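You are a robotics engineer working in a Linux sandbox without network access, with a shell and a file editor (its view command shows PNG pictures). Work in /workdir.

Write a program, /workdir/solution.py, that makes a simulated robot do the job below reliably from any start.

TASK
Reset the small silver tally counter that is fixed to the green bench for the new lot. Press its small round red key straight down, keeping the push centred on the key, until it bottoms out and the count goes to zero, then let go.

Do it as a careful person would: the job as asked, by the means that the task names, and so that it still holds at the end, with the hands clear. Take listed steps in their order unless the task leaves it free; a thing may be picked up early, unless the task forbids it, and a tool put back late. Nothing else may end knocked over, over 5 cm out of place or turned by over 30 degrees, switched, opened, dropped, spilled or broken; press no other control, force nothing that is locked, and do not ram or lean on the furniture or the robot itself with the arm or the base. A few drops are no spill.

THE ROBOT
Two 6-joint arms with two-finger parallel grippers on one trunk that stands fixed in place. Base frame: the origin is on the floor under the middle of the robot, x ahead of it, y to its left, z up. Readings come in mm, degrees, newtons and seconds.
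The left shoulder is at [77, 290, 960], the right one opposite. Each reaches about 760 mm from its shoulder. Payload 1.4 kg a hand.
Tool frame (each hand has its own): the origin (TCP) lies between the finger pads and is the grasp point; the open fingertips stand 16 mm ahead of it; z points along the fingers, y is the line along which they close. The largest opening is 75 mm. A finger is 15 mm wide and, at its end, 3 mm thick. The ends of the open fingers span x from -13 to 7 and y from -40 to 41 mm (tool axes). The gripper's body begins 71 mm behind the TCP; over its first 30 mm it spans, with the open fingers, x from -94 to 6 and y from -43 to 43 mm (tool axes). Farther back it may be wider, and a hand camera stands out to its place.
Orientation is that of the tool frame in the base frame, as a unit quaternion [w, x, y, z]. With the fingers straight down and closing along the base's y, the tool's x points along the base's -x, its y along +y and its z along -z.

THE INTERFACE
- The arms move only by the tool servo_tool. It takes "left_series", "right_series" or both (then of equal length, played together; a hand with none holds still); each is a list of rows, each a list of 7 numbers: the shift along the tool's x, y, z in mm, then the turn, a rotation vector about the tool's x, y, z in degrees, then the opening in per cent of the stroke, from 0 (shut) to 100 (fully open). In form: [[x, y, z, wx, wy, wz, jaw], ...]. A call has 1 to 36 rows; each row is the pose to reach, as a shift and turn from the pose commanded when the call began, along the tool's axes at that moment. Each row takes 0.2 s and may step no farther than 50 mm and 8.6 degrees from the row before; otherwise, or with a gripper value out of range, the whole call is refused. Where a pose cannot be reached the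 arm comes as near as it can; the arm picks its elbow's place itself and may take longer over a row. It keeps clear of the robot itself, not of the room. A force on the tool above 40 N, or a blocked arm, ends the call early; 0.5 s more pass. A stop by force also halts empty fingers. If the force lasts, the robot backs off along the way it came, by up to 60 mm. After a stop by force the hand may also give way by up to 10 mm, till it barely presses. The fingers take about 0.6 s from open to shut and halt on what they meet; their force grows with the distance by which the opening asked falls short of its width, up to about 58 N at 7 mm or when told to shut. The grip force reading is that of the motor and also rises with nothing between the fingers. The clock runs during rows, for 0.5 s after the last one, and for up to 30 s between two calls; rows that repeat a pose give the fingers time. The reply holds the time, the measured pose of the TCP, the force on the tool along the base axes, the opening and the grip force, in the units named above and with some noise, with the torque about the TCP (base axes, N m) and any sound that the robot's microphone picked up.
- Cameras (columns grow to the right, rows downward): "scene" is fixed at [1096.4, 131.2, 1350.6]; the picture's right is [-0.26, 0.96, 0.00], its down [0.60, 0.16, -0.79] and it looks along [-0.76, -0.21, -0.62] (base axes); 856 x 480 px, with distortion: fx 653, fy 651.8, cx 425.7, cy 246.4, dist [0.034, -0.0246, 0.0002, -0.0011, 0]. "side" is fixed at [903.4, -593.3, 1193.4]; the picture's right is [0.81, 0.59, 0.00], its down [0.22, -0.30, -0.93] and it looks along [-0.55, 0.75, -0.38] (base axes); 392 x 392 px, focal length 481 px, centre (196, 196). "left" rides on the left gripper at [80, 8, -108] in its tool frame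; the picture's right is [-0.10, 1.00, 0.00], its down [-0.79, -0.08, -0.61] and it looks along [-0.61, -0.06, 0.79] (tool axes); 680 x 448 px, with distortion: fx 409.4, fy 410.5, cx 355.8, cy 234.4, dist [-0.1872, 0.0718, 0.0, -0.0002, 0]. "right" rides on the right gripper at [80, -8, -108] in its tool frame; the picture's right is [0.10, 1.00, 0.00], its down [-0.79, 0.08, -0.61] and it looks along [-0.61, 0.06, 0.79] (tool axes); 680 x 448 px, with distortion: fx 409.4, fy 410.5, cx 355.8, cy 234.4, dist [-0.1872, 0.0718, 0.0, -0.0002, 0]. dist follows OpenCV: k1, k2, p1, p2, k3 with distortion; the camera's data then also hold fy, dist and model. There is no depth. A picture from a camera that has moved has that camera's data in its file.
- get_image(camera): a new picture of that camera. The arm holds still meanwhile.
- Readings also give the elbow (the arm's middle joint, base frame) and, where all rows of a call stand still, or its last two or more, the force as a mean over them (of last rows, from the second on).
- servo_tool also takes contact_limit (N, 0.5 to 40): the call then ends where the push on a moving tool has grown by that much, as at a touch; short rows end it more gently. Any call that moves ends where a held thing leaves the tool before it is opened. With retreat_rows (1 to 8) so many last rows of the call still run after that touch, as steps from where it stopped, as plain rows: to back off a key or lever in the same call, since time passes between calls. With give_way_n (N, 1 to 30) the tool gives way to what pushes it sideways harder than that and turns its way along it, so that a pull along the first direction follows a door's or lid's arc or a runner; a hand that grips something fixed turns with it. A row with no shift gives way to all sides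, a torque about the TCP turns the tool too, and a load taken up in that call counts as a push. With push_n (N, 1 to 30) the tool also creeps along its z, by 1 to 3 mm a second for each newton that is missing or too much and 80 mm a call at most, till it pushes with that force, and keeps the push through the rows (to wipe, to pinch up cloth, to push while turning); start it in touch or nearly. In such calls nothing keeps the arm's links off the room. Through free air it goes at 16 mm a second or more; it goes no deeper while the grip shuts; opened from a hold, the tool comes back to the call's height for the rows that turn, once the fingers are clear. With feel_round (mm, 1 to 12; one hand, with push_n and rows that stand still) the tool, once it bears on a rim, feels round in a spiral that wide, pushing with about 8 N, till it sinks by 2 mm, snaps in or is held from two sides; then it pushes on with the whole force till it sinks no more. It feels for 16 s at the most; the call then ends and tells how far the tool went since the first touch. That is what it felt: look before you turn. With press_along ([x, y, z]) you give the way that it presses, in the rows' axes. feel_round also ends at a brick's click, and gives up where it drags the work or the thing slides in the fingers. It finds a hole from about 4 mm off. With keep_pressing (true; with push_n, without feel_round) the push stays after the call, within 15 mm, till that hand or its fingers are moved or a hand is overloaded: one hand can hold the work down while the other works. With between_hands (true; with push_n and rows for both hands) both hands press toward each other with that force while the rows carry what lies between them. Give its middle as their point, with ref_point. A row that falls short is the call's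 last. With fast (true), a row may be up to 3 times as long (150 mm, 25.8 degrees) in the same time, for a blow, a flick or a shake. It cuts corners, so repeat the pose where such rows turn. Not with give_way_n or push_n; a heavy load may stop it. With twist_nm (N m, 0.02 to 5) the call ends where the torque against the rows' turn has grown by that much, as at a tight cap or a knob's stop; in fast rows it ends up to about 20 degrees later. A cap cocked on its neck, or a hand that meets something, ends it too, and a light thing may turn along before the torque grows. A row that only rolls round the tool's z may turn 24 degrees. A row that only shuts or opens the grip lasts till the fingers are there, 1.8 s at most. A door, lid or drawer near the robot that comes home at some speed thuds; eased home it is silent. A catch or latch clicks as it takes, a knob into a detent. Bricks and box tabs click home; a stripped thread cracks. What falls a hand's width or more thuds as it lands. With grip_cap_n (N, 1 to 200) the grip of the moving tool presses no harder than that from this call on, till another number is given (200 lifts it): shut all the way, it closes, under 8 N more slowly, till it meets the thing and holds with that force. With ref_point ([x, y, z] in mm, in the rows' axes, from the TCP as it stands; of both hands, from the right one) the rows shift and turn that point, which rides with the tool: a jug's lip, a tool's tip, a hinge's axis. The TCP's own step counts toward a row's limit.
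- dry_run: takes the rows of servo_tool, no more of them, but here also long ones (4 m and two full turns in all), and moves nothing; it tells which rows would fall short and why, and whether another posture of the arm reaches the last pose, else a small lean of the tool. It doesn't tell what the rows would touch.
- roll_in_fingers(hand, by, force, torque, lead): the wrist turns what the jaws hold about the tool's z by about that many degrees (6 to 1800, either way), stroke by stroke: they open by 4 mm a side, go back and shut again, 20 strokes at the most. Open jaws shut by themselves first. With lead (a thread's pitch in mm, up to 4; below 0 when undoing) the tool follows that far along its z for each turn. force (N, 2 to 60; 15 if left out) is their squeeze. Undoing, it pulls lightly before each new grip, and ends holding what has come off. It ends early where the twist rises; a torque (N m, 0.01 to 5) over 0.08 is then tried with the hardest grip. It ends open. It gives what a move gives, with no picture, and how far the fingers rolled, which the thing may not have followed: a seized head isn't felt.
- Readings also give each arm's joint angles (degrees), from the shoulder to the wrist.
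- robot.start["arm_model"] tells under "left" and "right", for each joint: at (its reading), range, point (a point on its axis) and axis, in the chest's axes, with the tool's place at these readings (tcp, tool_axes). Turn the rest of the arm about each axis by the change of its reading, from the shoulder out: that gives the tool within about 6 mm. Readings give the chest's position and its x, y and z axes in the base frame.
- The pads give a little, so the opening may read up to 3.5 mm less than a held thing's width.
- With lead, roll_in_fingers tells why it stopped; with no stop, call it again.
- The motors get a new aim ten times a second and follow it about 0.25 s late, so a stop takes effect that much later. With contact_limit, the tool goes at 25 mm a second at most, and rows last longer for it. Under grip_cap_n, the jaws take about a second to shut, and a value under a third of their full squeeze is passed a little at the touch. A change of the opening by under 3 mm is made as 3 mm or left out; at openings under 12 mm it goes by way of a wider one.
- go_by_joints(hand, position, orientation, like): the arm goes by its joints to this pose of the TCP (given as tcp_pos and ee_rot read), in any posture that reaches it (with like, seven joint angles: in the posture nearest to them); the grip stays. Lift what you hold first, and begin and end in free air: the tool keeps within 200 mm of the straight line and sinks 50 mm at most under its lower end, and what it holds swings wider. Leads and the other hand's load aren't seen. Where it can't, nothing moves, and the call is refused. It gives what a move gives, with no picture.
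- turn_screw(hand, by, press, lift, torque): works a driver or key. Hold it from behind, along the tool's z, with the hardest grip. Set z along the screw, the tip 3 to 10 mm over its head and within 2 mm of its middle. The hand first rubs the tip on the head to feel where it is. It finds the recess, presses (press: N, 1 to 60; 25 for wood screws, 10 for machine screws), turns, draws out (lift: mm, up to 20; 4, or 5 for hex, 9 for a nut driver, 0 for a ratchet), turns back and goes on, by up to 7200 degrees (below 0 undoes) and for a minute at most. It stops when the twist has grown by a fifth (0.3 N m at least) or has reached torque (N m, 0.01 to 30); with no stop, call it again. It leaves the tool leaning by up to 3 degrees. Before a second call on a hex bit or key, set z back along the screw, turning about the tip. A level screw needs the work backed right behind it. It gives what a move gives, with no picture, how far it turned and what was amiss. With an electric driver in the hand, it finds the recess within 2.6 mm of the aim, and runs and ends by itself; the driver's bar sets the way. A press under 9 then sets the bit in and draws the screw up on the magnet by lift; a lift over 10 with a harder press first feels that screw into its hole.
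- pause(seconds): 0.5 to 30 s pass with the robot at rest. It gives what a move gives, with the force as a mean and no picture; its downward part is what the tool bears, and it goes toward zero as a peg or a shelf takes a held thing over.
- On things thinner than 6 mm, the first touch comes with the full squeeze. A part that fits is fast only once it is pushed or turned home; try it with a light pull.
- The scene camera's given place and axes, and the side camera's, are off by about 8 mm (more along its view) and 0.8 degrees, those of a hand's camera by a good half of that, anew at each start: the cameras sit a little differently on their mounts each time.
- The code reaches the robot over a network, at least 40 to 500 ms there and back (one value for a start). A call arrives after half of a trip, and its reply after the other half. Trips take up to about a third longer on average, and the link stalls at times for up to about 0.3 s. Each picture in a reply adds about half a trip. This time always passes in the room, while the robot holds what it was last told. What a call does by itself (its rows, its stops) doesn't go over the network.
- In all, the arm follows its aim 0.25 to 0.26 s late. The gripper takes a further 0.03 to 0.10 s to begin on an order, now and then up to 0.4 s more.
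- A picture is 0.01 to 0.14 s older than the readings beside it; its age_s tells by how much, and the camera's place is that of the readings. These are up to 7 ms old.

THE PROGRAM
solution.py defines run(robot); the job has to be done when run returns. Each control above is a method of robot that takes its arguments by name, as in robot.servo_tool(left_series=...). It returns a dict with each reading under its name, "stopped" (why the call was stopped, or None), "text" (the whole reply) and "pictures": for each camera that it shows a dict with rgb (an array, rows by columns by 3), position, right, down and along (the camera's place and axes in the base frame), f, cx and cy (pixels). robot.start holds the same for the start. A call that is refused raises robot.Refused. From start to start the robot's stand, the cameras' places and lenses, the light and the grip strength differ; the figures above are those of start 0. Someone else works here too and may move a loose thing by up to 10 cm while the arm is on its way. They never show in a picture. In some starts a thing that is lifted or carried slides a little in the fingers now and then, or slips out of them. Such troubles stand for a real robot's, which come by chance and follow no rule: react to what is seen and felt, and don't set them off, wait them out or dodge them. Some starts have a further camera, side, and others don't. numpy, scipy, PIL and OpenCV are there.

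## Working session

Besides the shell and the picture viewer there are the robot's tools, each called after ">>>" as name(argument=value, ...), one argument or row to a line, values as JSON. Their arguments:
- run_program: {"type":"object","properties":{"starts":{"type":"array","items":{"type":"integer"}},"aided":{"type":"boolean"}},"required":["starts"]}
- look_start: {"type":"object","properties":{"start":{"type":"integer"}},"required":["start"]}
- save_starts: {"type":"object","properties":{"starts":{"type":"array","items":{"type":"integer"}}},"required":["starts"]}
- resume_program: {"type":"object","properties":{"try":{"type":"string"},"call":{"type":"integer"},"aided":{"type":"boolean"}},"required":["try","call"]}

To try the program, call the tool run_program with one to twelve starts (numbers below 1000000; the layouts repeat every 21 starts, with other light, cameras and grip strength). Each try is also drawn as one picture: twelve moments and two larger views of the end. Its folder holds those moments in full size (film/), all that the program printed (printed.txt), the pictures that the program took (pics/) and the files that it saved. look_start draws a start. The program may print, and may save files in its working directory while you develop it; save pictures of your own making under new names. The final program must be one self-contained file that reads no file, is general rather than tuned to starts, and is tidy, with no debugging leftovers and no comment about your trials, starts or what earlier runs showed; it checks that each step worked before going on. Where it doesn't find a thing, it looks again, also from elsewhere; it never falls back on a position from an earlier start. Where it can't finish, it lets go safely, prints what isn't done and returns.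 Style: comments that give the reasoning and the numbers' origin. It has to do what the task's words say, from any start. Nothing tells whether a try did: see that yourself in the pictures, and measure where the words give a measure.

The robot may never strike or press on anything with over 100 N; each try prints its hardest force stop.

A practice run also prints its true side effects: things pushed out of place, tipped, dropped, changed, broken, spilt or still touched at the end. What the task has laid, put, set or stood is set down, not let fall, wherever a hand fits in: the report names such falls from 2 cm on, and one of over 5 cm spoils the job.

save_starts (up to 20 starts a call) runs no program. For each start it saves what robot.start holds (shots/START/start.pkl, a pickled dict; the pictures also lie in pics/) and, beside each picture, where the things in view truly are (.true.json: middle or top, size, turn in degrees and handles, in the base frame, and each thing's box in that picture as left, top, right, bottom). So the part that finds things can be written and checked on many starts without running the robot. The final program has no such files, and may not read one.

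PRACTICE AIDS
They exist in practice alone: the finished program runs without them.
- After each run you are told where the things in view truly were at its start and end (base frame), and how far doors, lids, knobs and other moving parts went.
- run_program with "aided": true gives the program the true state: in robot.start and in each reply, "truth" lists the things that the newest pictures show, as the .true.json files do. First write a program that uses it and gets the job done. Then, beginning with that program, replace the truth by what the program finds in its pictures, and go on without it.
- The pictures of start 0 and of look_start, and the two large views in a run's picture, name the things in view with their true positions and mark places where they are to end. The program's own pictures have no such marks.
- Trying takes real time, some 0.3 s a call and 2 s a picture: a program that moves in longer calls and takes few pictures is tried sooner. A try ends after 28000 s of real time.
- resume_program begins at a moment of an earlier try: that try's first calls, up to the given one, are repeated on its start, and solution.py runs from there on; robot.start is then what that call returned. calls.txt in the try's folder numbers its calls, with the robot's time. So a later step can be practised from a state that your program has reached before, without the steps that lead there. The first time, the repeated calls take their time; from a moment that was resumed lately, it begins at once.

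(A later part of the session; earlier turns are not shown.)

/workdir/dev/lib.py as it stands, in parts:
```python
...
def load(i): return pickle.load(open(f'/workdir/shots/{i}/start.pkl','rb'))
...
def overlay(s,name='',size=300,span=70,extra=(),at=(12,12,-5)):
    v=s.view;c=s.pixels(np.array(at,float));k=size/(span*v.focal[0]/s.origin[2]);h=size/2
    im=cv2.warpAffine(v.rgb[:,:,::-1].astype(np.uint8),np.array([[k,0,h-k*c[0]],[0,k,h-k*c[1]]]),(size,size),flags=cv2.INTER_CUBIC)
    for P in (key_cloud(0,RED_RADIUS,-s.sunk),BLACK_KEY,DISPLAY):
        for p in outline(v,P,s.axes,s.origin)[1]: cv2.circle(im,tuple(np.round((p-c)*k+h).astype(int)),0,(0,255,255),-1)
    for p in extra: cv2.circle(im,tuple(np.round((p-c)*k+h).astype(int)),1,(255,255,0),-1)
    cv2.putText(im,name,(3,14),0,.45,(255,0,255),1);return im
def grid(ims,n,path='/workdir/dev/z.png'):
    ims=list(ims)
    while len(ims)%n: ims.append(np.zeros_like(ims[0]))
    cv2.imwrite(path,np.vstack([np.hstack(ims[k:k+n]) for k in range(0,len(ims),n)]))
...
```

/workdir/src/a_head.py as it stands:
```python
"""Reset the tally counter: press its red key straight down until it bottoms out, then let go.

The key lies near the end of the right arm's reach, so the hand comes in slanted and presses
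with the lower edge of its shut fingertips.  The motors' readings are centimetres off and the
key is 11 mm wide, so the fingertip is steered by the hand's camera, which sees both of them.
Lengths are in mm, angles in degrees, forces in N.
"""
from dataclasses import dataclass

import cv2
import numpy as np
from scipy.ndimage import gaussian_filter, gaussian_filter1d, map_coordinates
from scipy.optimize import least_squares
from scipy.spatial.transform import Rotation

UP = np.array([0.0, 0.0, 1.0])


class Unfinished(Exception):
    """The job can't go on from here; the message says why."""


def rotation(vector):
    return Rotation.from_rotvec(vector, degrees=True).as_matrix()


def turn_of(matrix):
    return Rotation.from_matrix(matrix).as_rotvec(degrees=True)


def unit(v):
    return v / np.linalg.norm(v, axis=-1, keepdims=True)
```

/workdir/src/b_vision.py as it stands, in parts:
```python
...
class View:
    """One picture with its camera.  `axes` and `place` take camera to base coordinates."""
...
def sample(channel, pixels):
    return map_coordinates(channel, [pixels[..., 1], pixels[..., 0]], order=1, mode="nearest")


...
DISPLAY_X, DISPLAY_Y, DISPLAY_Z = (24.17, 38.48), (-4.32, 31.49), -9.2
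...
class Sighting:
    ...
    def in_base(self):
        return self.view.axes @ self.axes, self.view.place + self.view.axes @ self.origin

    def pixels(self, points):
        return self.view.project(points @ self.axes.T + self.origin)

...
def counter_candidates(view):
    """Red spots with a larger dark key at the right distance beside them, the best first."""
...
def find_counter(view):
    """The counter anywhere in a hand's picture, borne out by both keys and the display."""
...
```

>>> run_program(
  starts=[3,4,6,7,8,9,10,11,12,13,14,15],
  aided=true,
)

```text
start 3: the program ran to its end; ended at 15 s after 14 calls; force stops 0; side effects: none; picture: runs/012_start3/film.png
truly, at the start (base frame, mm): zero key middle [737.0, -84.0, 824.0], slid to -0.0 (shut 0.0, open 5.0)
truly, at the end (base frame, mm): zero key middle [737.0, -84.0, 824.0], slid to -0.0 (shut 0.0, open 5.0); count key middle [737.0, -59.0, 824.0], slid to -0.0 (shut 0.0, open 5.0); sponge middle [920.0, 0.0, 796.0]; hand brush middle [770.0, -360.0, 919.0], turned -87.0 degrees; blue wiping cloth middle [815.0, 130.0, 783.0], its own corners [[751.0, 187.0, 781.0], [750.0, 181.0, 783.0], [753.0, 181.0, 784.0], [756.0, 186.0, 786.0]], 27% lying open; kitchen scale tare button middle [957.0, 105.0, 799.0], slid to -0.0 (shut 0.0, open 2.0); top drawer middle [626.0, 175.0, 650.0], slid to 0.0 (shut 0.0, open 380.0); dustpan middle [990.0, -370.0, 912.0], turned -90.0 degrees; small spray bottle middle [1120.0, -35.0, 892.0], turned 170.0 degrees
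truly, parts that move: zero key slides from 0 (shut) to 5 (open) mm: -0 at the start, -0 to -0 on the way, -0 at the end; count key slides from 0 (shut) to 5 (open) mm: -0 at the start, -0 to -0 on the way, -0 at the end; kitchen scale tare button slides from 0 (shut) to 2 (open) mm: -0 at the start, -0 to -0 on the way, -0 at the end; top drawer slides from 0 (shut) to 380 (open) mm: 0 at the start, 0 to 0 on the way, 0 at the end
[759.26 -75.77 835.98]
[746.47 -84.94 844.29]

start 4: the program ran to its end; ended at 13 s after 14 calls; force stops 0; side effects: none; picture: runs/012_start4/film.png
truly, at the start (base frame, mm): zero key middle [737.0, -34.0, 824.0], slid to -0.0 (shut 0.0, open 5.0)
truly, at the end (base frame, mm): zero key middle [737.0, -34.0, 824.0], slid to -0.0 (shut 0.0, open 5.0); count key middle [737.0, -9.0, 824.0], slid to -0.0 (shut 0.0, open 5.0); sponge middle [920.0, 50.0, 796.0]; hand brush middle [770.0, -310.0, 919.0], turned -87.0 degrees; blue wiping cloth middle [815.0, 180.0, 783.0], its own corners [[751.0, 237.0, 781.0], [750.0, 231.0, 783.0], [753.0, 231.0, 784.0], [756.0, 236.0, 786.0]], 27% lying open; kitchen scale tare button middle [958.0, 155.0, 799.0], slid to -0.0 (shut 0.0, open 2.0); top drawer middle [626.0, 225.0, 650.0], slid to 0.0 (shut 0.0, open 380.0); dustpan middle [990.0, -320.0, 912.0], turned -90.0 degrees; small spray bottle middle [1120.0, 15.0, 892.0], turned 170.0 degrees
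truly, parts that move: zero key slides from 0 (shut) to 5 (open) mm: -0 at the start, -0 to -0 on the way, -0 at the end; count key slides from 0 (shut) to 5 (open) mm: -0 at the start, -0 to -0 on the way, -0 at the end; kitchen scale tare button slides from 0 (shut) to 2 (open) mm: -0 at the start, -0 to -0 on the way, -0 at the end; top drawer slides from 0 (shut) to 380 (open) mm: 0 at the start, 0 to 0 on the way, 0 at the end
[755.75 -26.57 824.66]
[747.65 -34.55 830.65]

start 6: the program ran to its end; ended at 14 s after 14 calls; force stops 0; side effects: none; picture: runs/012_start6/film.png
truly, at the start (base frame, mm): zero key middle [737.0, -84.0, 824.0], slid to -0.0 (shut 0.0, open 5.0); count key middle [737.0, -59.0, 824.0], slid to -0.0 (shut 0.0, open 5.0)
truly, at the end (base frame, mm): zero key middle [737.0, -84.0, 824.0], slid to -0.0 (shut 0.0, open 5.0); count key middle [737.0, -59.0, 824.0], slid to -0.0 (shut 0.0, open 5.0); sponge middle [920.0, 0.0, 796.0]; blue wiping cloth middle [815.0, 130.0, 783.0], its own corners [[751.0, 187.0, 781.0], [750.0, 181.0, 783.0], [753.0, 181.0, 784.0], [756.0, 186.0, 786.0]], 27% lying open; hand brush middle [770.0, -360.0, 919.0], turned -87.0 degrees; kitchen scale tare button middle [957.0, 105.0, 799.0], slid to -0.0 (shut 0.0, open 2.0); top drawer middle [626.0, 175.0, 650.0], slid to 0.0 (shut 0.0, open 380.0); dustpan middle [990.0, -370.0, 912.0], turned -90.0 degrees
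truly, parts that move: zero key slides from 0 (shut) to 5 (open) mm: -0 at the start, -0 to -0 on the way, -0 at the end; count key slides from 0 (shut) to 5 (open) mm: -0 at the start, -0 to -0 on the way, -0 at the end; top drawer slides from 0 (shut) to 380 (open) mm: 0 at the start, 0 to 0 on the way, 0 at the end; kitchen scale tare button slides from 0 (shut) to 2 (open) mm: -0 at the start, -0 to -0 on the way, -0 at the end
[749.37 -65.72 836.49]
[739.02 -82.51 843.62]

start 7: the program ran to its end; ended at 12 s after 14 calls; force stops 0; side effects: none; picture: runs/012_start7/film.png
truly, at the start (base frame, mm): zero key middle [737.0, -34.0, 824.0], slid to -0.0 (shut 0.0, open 5.0)
truly, at the end (base frame, mm): zero key middle [737.0, -34.0, 824.0], slid to -0.0 (shut 0.0, open 5.0); count key middle [737.0, -9.0, 824.0], slid to -0.0 (shut 0.0, open 5.0); sponge middle [920.0, 50.0, 796.0]; hand brush middle [770.0, -310.0, 919.0], turned -87.0 degrees; blue wiping cloth middle [815.0, 180.0, 783.0], its own corners [[751.0, 237.0, 781.0], [750.0, 231.0, 783.0], [753.0, 231.0, 784.0], [756.0, 236.0, 786.0]], 27% lying open; kitchen scale tare button middle [958.0, 155.0, 799.0], slid to -0.0 (shut 0.0, open 2.0); top drawer middle [626.0, 225.0, 650.0], slid to 0.0 (shut 0.0, open 380.0); plastic offcut middle [750.0, 331.0, 783.0], turned -87.0 degrees; dustpan middle [990.0, -320.0, 912.0], turned -90.0 degrees; small spray bottle middle [1120.0, 15.0, 892.0], turned 170.0 degrees
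truly, parts that move: zero key slides from 0 (shut) to 5 (open) mm: -0 at the start, -0 to -0 on the way, -0 at the end; count key slides from 0 (shut) to 5 (open) mm: -0 at the start, -0 to -0 on the way, -0 at the end; top drawer slides from 0 (shut) to 380 (open) mm: 0 at the start, 0 to 0 on the way, 0 at the end; kitchen scale tare button slides from 0 (shut) to 2 (open) mm: -0 at the start, -0 to -0 on the way, -0 at the end
[759.38 -32.6  799.71]
[751.03 -37.82 809.34]

start 8: the program ran to its end; ended at 16 s after 14 calls; force stops 0; side effects: none; picture: runs/012_start8/film.png
truly, at the start (base frame, mm): zero key middle [687.0, -34.0, 824.0], slid to -0.0 (shut 0.0, open 5.0)
truly, at the end (base frame, mm): zero key middle [687.0, -34.0, 824.0], slid to -0.0 (shut 0.0, open 5.0); count key middle [687.0, -9.0, 824.0], slid to -0.0 (shut 0.0, open 5.0); sponge middle [870.0, 50.0, 796.0]; hand brush middle [720.0, -310.0, 919.0], turned -87.0 degrees; blue wiping cloth middle [765.0, 180.0, 783.0], its own corners [[701.0, 237.0, 781.0], [700.0, 231.0, 783.0], [703.0, 231.0, 784.0], [706.0, 236.0, 786.0]], 27% lying open; kitchen scale tare button middle [908.0, 155.0, 799.0], slid to -0.0 (shut 0.0, open 2.0); top drawer middle [576.0, 225.0, 650.0], slid to 0.0 (shut 0.0, open 380.0); plastic offcut middle [700.0, 331.0, 783.0], turned -87.0 degrees; dustpan middle [940.0, -320.0, 912.0], turned -90.0 degrees; small spray bottle middle [1070.0, 15.0, 892.0], turned 170.0 degrees
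truly, parts that move: zero key slides from 0 (shut) to 5 (open) mm: -0 at the start, -0 to -0 on the way, -0 at the end; count key slides from 0 (shut) to 5 (open) mm: -0 at the start, -0 to -0 on the way, -0 at the end; kitchen scale tare button slides from 0 (shut) to 2 (open) mm: -0 at the start, -0 to -0 on the way, -0 at the end; top drawer slides from 0 (shut) to 380 (open) mm: 0 at the start, 0 to 0 on the way, 0 at the end
[711.61 -19.33 828.9 ]
[696.35 -25.13 842.43]

start 9: the program ran to its end; ended at 12 s after 14 calls; force stops 0; side effects: none; picture: runs/012_start9/film.png
truly, at the start (base frame, mm): zero key middle [737.0, -84.0, 824.0], slid to -0.0 (shut 0.0, open 5.0); count key middle [737.0, -59.0, 824.0], slid to -0.0 (shut 0.0, open 5.0)
truly, at the end (base frame, mm): zero key middle [737.0, -84.0, 824.0], slid to -0.0 (shut 0.0, open 5.0); count key middle [737.0, -59.0, 824.0], slid to -0.0 (shut 0.0, open 5.0); sponge middle [920.0, 0.0, 796.0]; hand brush middle [770.0, -360.0, 919.0], turned -87.0 degrees; blue wiping cloth middle [815.0, 130.0, 783.0], its own corners [[751.0, 187.0, 781.0], [750.0, 181.0, 783.0], [753.0, 181.0, 784.0], [756.0, 186.0, 786.0]], 27% lying open; kitchen scale tare button middle [957.0, 105.0, 799.0], slid to -0.0 (shut 0.0, open 2.0); top drawer middle [626.0, 175.0, 650.0], slid to 0.0 (shut 0.0, open 380.0); dustpan middle [990.0, -370.0, 912.0], turned -90.0 degrees; small spray bottle middle [1120.0, -35.0, 892.0], turned 170.0 degrees
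truly, parts that move: zero key slides from 0 (shut) to 5 (open) mm: -0 at the start, -0 to -0 on the way, -0 at the end; count key slides from 0 (shut) to 5 (open) mm: -0 at the start, -0 to -0 on the way, -0 at the end; kitchen scale tare button slides from 0 (shut) to 2 (open) mm: -0 at the start, -0 to -0 on the way, -0 at the end; top drawer slides from 0 (shut) to 380 (open) mm: 0 at the start, 0 to 0 on the way, 0 at the end
[769.22 -67.27 813.75]
[761.95 -83.55 825.76]

start 10: the program ran to its end; ended at 16 s after 14 calls; force stops 0; side effects: none; picture: runs/012_start10/film.png
truly, at the start (base frame, mm): zero key middle [737.0, -34.0, 824.0], slid to -0.0 (shut 0.0, open 5.0)
truly, at the end (base frame, mm): zero key middle [737.0, -34.0, 824.0], slid to -0.0 (shut 0.0, open 5.0); count key middle [737.0, -9.0, 824.0], slid to -0.0 (shut 0.0, open 5.0); sponge middle [920.0, 50.0, 796.0]; hand brush middle [770.0, -310.0, 919.0], turned -87.0 degrees; blue wiping cloth middle [815.0, 180.0, 783.0], its own corners [[751.0, 237.0, 781.0], [750.0, 231.0, 783.0], [753.0, 231.0, 784.0], [756.0, 236.0, 786.0]], 27% lying open; kitchen scale tare button middle [958.0, 155.0, 799.0], slid to -0.0 (shut 0.0, open 2.0); top drawer middle [626.0, 225.0, 650.0], slid to 0.0 (shut 0.0, open 380.0); plastic offcut middle [750.0, 331.0, 783.0], turned -87.0 degrees; dustpan middle [990.0, -320.0, 912.0], turned -90.0 degrees
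truly, parts that move: zero key slides from 0 (shut) to 5 (open) mm: -0 at the start, -0 to -0 on the way, -0 at the end; count key slides from 0 (shut) to 5 (open) mm: -0 at the start, -0 to -0 on the way, -0 at the end; top drawer slides from 0 (shut) to 380 (open) mm: 0 at the start, 0 to 0 on the way, 0 at the end; kitchen scale tare button slides from 0 (shut) to 2 (open) mm: -0 at the start, -0 to -0 on the way, -0 at the end
[722.87 -38.87 806.88]
[735.78 -37.75 804.49]

start 11: the program ran to its end; ended at 17 s after 14 calls; force stops 0; side effects: none; picture: runs/012_start11/film.png
truly, at the start (base frame, mm): zero key middle [687.0, -34.0, 824.0], slid to -0.0 (shut 0.0, open 5.0); top drawer middle [576.0, 225.0, 650.0], slid to 0.0 (shut 0.0, open 380.0); count key middle [687.0, -9.0, 824.0], slid to -0.0 (shut 0.0, open 5.0)
truly, at the end (base frame, mm): zero key middle [687.0, -34.0, 824.0], slid to -0.0 (shut 0.0, open 5.0); count key middle [687.0, -9.0, 824.0], slid to -0.0 (shut 0.0, open 5.0); sponge middle [870.0, 50.0, 796.0]; hand brush middle [720.0, -310.0, 919.0], turned -87.0 degrees; blue wiping cloth middle [765.0, 180.0, 783.0], its own corners [[701.0, 237.0, 781.0], [700.0, 231.0, 783.0], [703.0, 231.0, 784.0], [706.0, 236.0, 786.0]], 27% lying open; kitchen scale tare button middle [908.0, 155.0, 799.0], slid to -0.0 (shut 0.0, open 2.0); top drawer middle [576.0, 225.0, 650.0], slid to 0.0 (shut 0.0, open 380.0); dustpan middle [940.0, -320.0, 912.0], turned -90.0 degrees; small spray bottle middle [1070.0, 15.0, 892.0], turned 170.0 degrees
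truly, parts that move: zero key slides from 0 (shut) to 5 (open) mm: -0 at the start, -0 to -0 on the way, -0 at the end; top drawer slides from 0 (shut) to 380 (open) mm: 0 at the start, 0 to 0 on the way, 0 at the end; count key slides from 0 (shut) to 5 (open) mm: -0 at the start, -0 to -0 on the way, -0 at the end; kitchen scale tare button slides from 0 (shut) to 2 (open) mm: -0 at the start, -0 to -0 on the way, -0 at the end
[694.72 -19.1  834.24]
[691.97 -25.44 838.83]

start 12: the program ran to its end; ended at 18 s after 14 calls; force stops 0; side effects: none; picture: runs/012_start12/film.png
truly, at the start (base frame, mm): zero key middle [737.0, -84.0, 824.0], slid to -0.0 (shut 0.0, open 5.0)
truly, at the end (base frame, mm): zero key middle [737.0, -84.0, 824.0], slid to -0.0 (shut 0.0, open 5.0); count key middle [737.0, -59.0, 824.0], slid to -0.0 (shut 0.0, open 5.0); sponge middle [920.0, 0.0, 796.0]; hand brush middle [770.0, -360.0, 919.0], turned -87.0 degrees; blue wiping cloth middle [815.0, 130.0, 783.0], its own corners [[751.0, 187.0, 781.0], [750.0, 181.0, 783.0], [753.0, 181.0, 784.0], [756.0, 186.0, 786.0]], 27% lying open; kitchen scale tare button middle [957.0, 105.0, 799.0], slid to -0.0 (shut 0.0, open 2.0); top drawer middle [626.0, 175.0, 650.0], slid to 0.0 (shut 0.0, open 380.0); plastic offcut middle [750.0, 281.0, 783.0], turned -87.0 degrees; dustpan middle [990.0, -370.0, 912.0], turned -90.0 degrees; small spray bottle middle [1120.0, -35.0, 892.0], turned 170.0 degrees
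truly, parts that move: zero key slides from 0 (shut) to 5 (open) mm: -0 at the start, -0 to -0 on the way, -0 at the end; count key slides from 0 (shut) to 5 (open) mm: -0 at the start, -0 to -0 on the way, -0 at the end; top drawer slides from 0 (shut) to 380 (open) mm: 0 at the start, 0 to 0 on the way, 0 at the end; kitchen scale tare button slides from 0 (shut) to 2 (open) mm: -0 at the start, -0 to -0 on the way, -0 at the end
[756.4  -81.95 834.05]
[747.37 -77.59 840.17]

start 13: the program ran to its end; ended at 17 s after 14 calls; force stops 0; side effects: none; picture: runs/012_start13/film.png
truly, at the start (base frame, mm): zero key middle [737.0, -34.0, 824.0], slid to -0.0 (shut 0.0, open 5.0)
truly, at the end (base frame, mm): zero key middle [737.0, -34.0, 824.0], slid to -0.0 (shut 0.0, open 5.0); count key middle [737.0, -9.0, 824.0], slid to -0.0 (shut 0.0, open 5.0); sponge middle [920.0, 50.0, 796.0]; hand brush middle [770.0, -310.0, 919.0], turned -87.0 degrees; blue wiping cloth middle [815.0, 180.0, 783.0], its own corners [[751.0, 237.0, 781.0], [750.0, 231.0, 783.0], [753.0, 231.0, 784.0], [756.0, 236.0, 786.0]], 27% lying open; kitchen scale tare button middle [958.0, 155.0, 799.0], slid to -0.0 (shut 0.0, open 2.0); top drawer middle [626.0, 225.0, 650.0], slid to 0.0 (shut 0.0, open 380.0); dustpan middle [990.0, -320.0, 912.0], turned -90.0 degrees; small spray bottle middle [1120.0, 15.0, 892.0], turned 170.0 degrees
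truly, parts that move: zero key slides from 0 (shut) to 5 (open) mm: -0 at the start, -0 to -0 on the way, -0 at the end; count key slides from 0 (shut) to 5 (open) mm: -0 at the start, -0 to -0 on the way, -0 at the end; kitchen scale tare button slides from 0 (shut) to 2 (open) mm: -0 at the start, -0 to -0 on the way, -0 at the end; top drawer slides from 0 (shut) to 380 (open) mm: 0 at the start, 0 to 0 on the way, 0 at the end
[763.53 -23.57 853.15]
[755.62 -27.89 856.22]

start 14: the program ran to its end; ended at 15 s after 14 calls; force stops 0; side effects: none; picture: runs/012_start14/film.png
truly, at the start (base frame, mm): zero key middle [687.0, -34.0, 824.0], slid to -0.0 (shut 0.0, open 5.0); count key middle [687.0, -9.0, 824.0], slid to -0.0 (shut 0.0, open 5.0); top drawer middle [576.0, 225.0, 650.0], slid to 0.0 (shut 0.0, open 380.0)
truly, at the end (base frame, mm): zero key middle [687.0, -34.0, 824.0], slid to -0.0 (shut 0.0, open 5.0); count key middle [687.0, -9.0, 824.0], slid to -0.0 (shut 0.0, open 5.0); hand brush middle [720.0, -310.0, 919.0], turned -87.0 degrees; sponge middle [870.0, 50.0, 796.0]; blue wiping cloth middle [765.0, 180.0, 783.0], its own corners [[701.0, 237.0, 781.0], [700.0, 231.0, 783.0], [703.0, 231.0, 784.0], [706.0, 236.0, 786.0]], 27% lying open; kitchen scale tare button middle [908.0, 155.0, 799.0], slid to -0.0 (shut 0.0, open 2.0); top drawer middle [576.0, 225.0, 650.0], slid to 0.0 (shut 0.0, open 380.0); plastic offcut middle [700.0, 331.0, 783.0], turned -87.0 degrees; dustpan middle [940.0, -320.0, 912.0], turned -90.0 degrees
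truly, parts that move: zero key slides from 0 (shut) to 5 (open) mm: -0 at the start, -0 to -0 on the way, -0 at the end; count key slides from 0 (shut) to 5 (open) mm: -0 at the start, -0 to -0 on the way, -0 at the end; top drawer slides from 0 (shut) to 380 (open) mm: 0 at the start, 0 to 0 on the way, 0 at the end; kitchen scale tare button slides from 0 (shut) to 2 (open) mm: -0 at the start, -0 to -0 on the way, -0 at the end
[697.9  -31.78 823.83]
[685.89 -37.84 830.12]

start 15: the program ran to its end; ended at 14 s after 14 calls; force stops 0; side effects: none; picture: runs/012_start15/film.png
truly, at the start (base frame, mm): zero key middle [737.0, -34.0, 824.0], slid to -0.0 (shut 0.0, open 5.0)
truly, at the end (base frame, mm): zero key middle [737.0, -34.0, 824.0], slid to -0.0 (shut 0.0, open 5.0); count key middle [737.0, -9.0, 824.0], slid to -0.0 (shut 0.0, open 5.0); sponge middle [920.0, 50.0, 796.0]; hand brush middle [770.0, -310.0, 919.0], turned -87.0 degrees; blue wiping cloth middle [815.0, 180.0, 783.0], its own corners [[751.0, 237.0, 781.0], [750.0, 231.0, 783.0], [753.0, 231.0, 784.0], [756.0, 236.0, 786.0]], 27% lying open; kitchen scale tare button middle [958.0, 155.0, 799.0], slid to -0.0 (shut 0.0, open 2.0); top drawer middle [626.0, 225.0, 650.0], slid to 0.0 (shut 0.0, open 380.0); plastic offcut middle [750.0, 331.0, 783.0], turned -87.0 degrees; dustpan middle [990.0, -320.0, 912.0], turned -90.0 degrees
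truly, parts that move: zero key slides from 0 (shut) to 5 (open) mm: -0 at the start, -0 to -0 on the way, -0 at the end; count key slides from 0 (shut) to 5 (open) mm: -0 at the start, -0 to -0 on the way, -0 at the end; kitchen scale tare button slides from 0 (shut) to 2 (open) mm: -0 at the start, -0 to -0 on the way, -0 at the end; top drawer slides from 0 (shut) to 380 (open) mm: 0 at the start, 0 to 0 on the way, 0 at the end
[793.76  -6.76 834.88]
[750.29 -20.4  861.65]
```

```bash
cd /workdir && cat > dev/test_find.py <<'E'
import sys,glob;sys.path.insert(0,'/workdir/dev')
from lib import *
ims=[]
for st in (3,4,6,7,8,9,10,11,12,13,14,15):
    L=pickle.load(open(f'runs/012_start{st}/log.pkl','rb'));out=f'{st:3d}'
    for i in (0,3,4):
        v=View(L[i]['pic']);s=find_counter(v)
        if s: out+=f' | {np.array(s.agreement)} {turn_of(s.in_base()[0]).round(1)} {s.in_base()[1].round()}'
        else: out+=' | None';s=counter_candidates(v)[0]
        ims.append(overlay(s,f'{st} {i} {min(s.agreement):.2f}',220))
    print(out)
grid(ims,6)
E
python3 dev/test_find.py
```

```text
  3 | [1.   1.   0.96] [ 0.7 -3.6 -1.4] [749. -80. 842.] | [1. 1. 1.] [ 1.2 -2.8 -1.2] [746. -85. 844.] | [1.   1.   0.93] [ 1.3 -2.9 -1.3] [745. -85. 844.]
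  4 | [1.   1.   0.94] [ 1.8 -1.4 -0.3] [743. -32. 832.] | [1. 1. 1.] [ 2.1 -1.1 -0.4] [740. -36. 834.] | [1. 1. 1.] [ 2.1 -1.1 -0.2] [740. -36. 834.]
  6 | [1.  1.  0.8] [ 2.  -2.4  1.6] [741. -69. 841.] | [1. 1. 1.] [ 2.1 -2.   1.9] [740. -83. 842.] | [1. 1. 1.] [ 2.1 -2.   1.9] [739. -85. 842.]
  7 | None | [0.98 1.   0.98] [-2.5  0.2  1.3] [745. -39. 812.] | [1.   1.   0.98] [-2.2  0.1  1.1] [747. -39. 815.]
  8 | None | [1.   1.   0.96] [-0.1 -4.2  0. ] [692. -26. 844.] | [1.   1.   0.98] [-0.2 -4.2  0.4] [689. -23. 842.]
  9 | None | [1. 1. 1.] [-1.7 -2.1  0.7] [754. -84. 829.] | [1. 1. 1.] [-1.8 -2.1  0.6] [754. -84. 830.]
 10 | [1.   1.   0.79] [-2.6  2.6  1.2] [711. -43. 816.] | [0.95 1.   1.  ] [-1.6  3.   1.2] [726. -39. 810.] | [1.   0.99 1.  ] [-1.5  2.2  1.9] [718. -32. 824.]
 11 | [1. 1. 1.] [ 2.4 -2.7  1.3] [693. -21. 834.] | [1. 1. 1.] [ 2.3 -2.8  1.5] [692. -26. 838.] | [1. 1. 1.] [ 2.3 -2.6  1.6] [691. -28. 837.]
 12 | None | [1. 1. 1.] [ 2.2 -3.2 -2.6] [743. -79. 842.] | [1.   1.   0.95] [ 2.3 -3.6 -2.1] [744. -71. 844.]
 13 | None | [1. 1. 1.] [ 2.2 -5.7 -0.5] [750. -29. 858.] | [0.98 1.   1.  ] [ 2.3 -5.8 -0.5] [746. -30. 857.]
 14 | [1. 1. 1.] [ 1.6 -0.9  1. ] [691. -35. 829.] | [1. 1. 1.] [ 1.6 -0.9  1.3] [686. -38. 830.] | [1. 1. 1.] [ 1.6 -0.8  1.7] [685. -36. 829.]
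 15 | None | [1. 1. 1.] [ 5.4 -5.4 -0.9] [752. -21. 860.] | [0.96 1.   1.  ] [ 5.4 -5.4 -0.7] [752. -18. 860.]
```

View /workdir/dev/z.png

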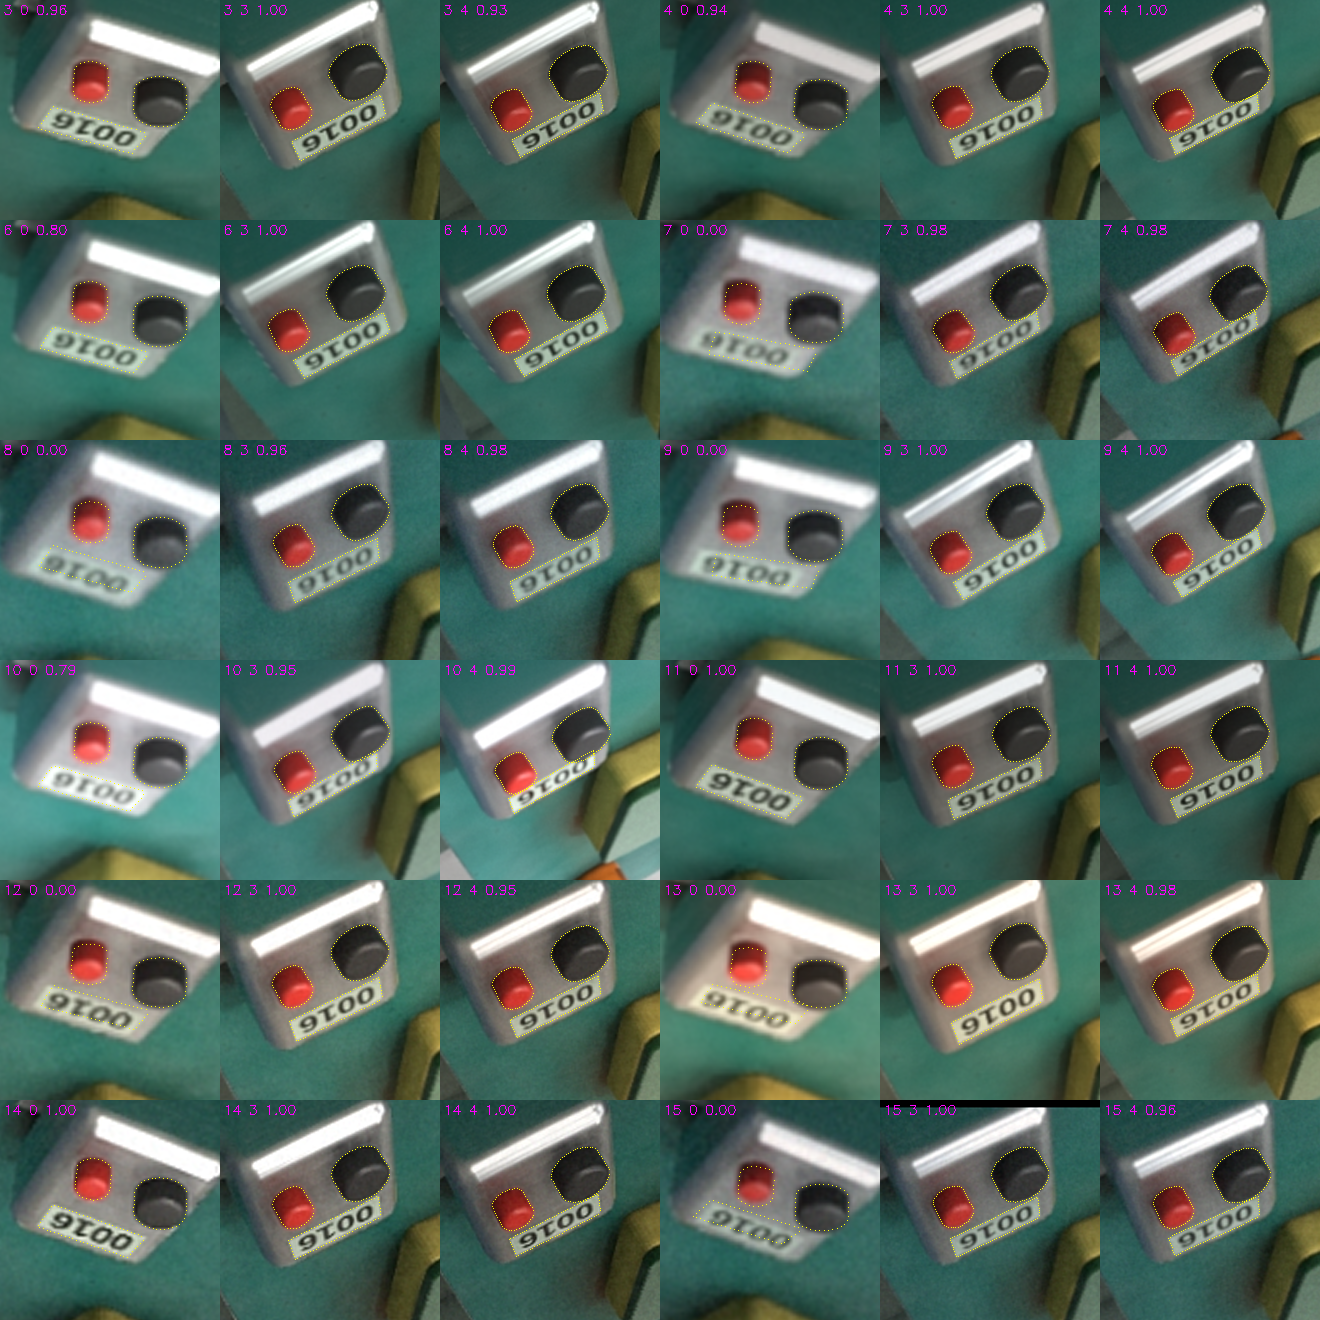

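```bash
cd /workdir && cat > dev/t1.py <<'E'
import sys,glob;sys.path.insert(0,'/workdir/dev')
from lib import *
ims=[];acc=[]
X,Y=np.meshgrid(np.arange(40,22,-.125),np.arange(33,-6,-.125),indexing='ij')
for run,i in [(f'012_start{st}',i) for st in (3,4,6,7,8,9,10,11,12,13,14,15) for i in (3,4)][::1]+[('010_start2',-1),('011_start2',-1),('010_start2',4),('010_start2',6)]:
    L=pickle.load(open(f'runs/{run}/log.pkl','rb'));v=View(L[i]['pic']);s=find_counter(v)
    g=sample(v.rgb.mean(2),s.pixels(np.stack([X,Y,X*0+DISPLAY_Z],-1)));g=g/np.percentile(g,90)*220
    if run[:3]=='012':acc.append(g)
    ims.append(np.clip(g,0,255).astype(np.uint8))
m=np.mean(acc,0);ims.append(np.clip(m,0,255).astype(np.uint8));grid(ims,4)
print(np.c_[Y[0],m[55:85].mean(0)][::4].round(1).tolist());print(np.c_[X[:,0],m[:,60:75].mean(1)][::4].round(1).tolist())
E
python3 dev/t1.py
```

```text
[[33.0, 168.4], [32.5, 169.3], [32.0, 178.3], [31.5, 201.0], [31.0, 219.3], [30.5, 225.8], [30.0, 225.9], [29.5, 221.5], [29.0, 201.6], [28.5, 157.1], [28.0, 106.0], [27.5, 84.3], [27.0, 110.6], [26.5, 163.7], [26.0, 207.7], [25.5, 224.1], [25.0, 221.3], [24.5, 198.4], [24.0, 150.5], [23.5, 99.7], [23.0, 82.9], [22.5, 109.4], [22.0, 162.1], [21.5, 195.5], [21.0, 176.0], [20.5, 125.1], [20.0, 88.9], [19.5, 93.1], [19.0, 137.4], [18.5, 189.9], [18.0, 219.1], [17.5, 225.8], [17.0, 216.2], [16.5, 183.5], [16.0, 129.1], [15.5, 90.4], [15.0, 91.4], [14.5, 133.2], [14.0, 186.2], [13.5, 218.0], [13.0, 223.2], [12.5, 219.8], [12.0, 218.9], [11.5, 215.5], [11.0, 195.5], [10.5, 147.8], [10.0, 96.6], [9.5, 77.3], [9.0, 104.7], [8.5, 162.9], [8.0, 208.4], [7.5, 222.5], [7.0, 223.8], [6.5, 220.9], [6.0, 205.0], [5.5, 162.9], [5.0, 108.1], [4.5, 74.6], [4.0, 79.1], [3.5, 116.2], [3.0, 155.3], [2.5, 174.3], [2.0, 176.1], [1.5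, 165.8], [1.0, 142.1], [0.5, 115.4], [0.0, 109.8], [-0.5, 131.5], [-1.0, 169.9], [-1.5, 203.5], [-2.0, 219.4], [-2.5, 222.8], [-3.0, 223.0], [-3.5, 221.3], [-4.0, 207.7], [-4.5, 178.2], [-5.0, 154.6], [-5.5, 147.8]]
[[40.0, 148.2], [39.5, 161.1], [39.0, 174.1], [38.5, 187.3], [38.0, 199.7], [37.5, 208.2], [37.0, 208.1], [36.5, 196.2], [36.0, 173.5], [35.5, 149.1], [35.0, 134.8], [34.5, 137.4], [34.0, 152.6], [33.5, 171.2], [33.0, 185.9], [32.5, 194.2], [32.0, 197.5], [31.5, 198.0], [31.0, 196.9], [30.5, 194.3], [30.0, 189.4], [29.5, 180.9], [29.0, 167.6], [28.5, 150.5], [28.0, 135.6], [27.5, 131.7], [27.0, 142.1], [26.5, 162.0], [26.0, 181.4], [25.5, 191.7], [25.0, 189.8], [24.5, 178.6], [24.0, 162.8], [23.5, 147.6], [23.0, 135.2], [22.5, 124.2]]
```

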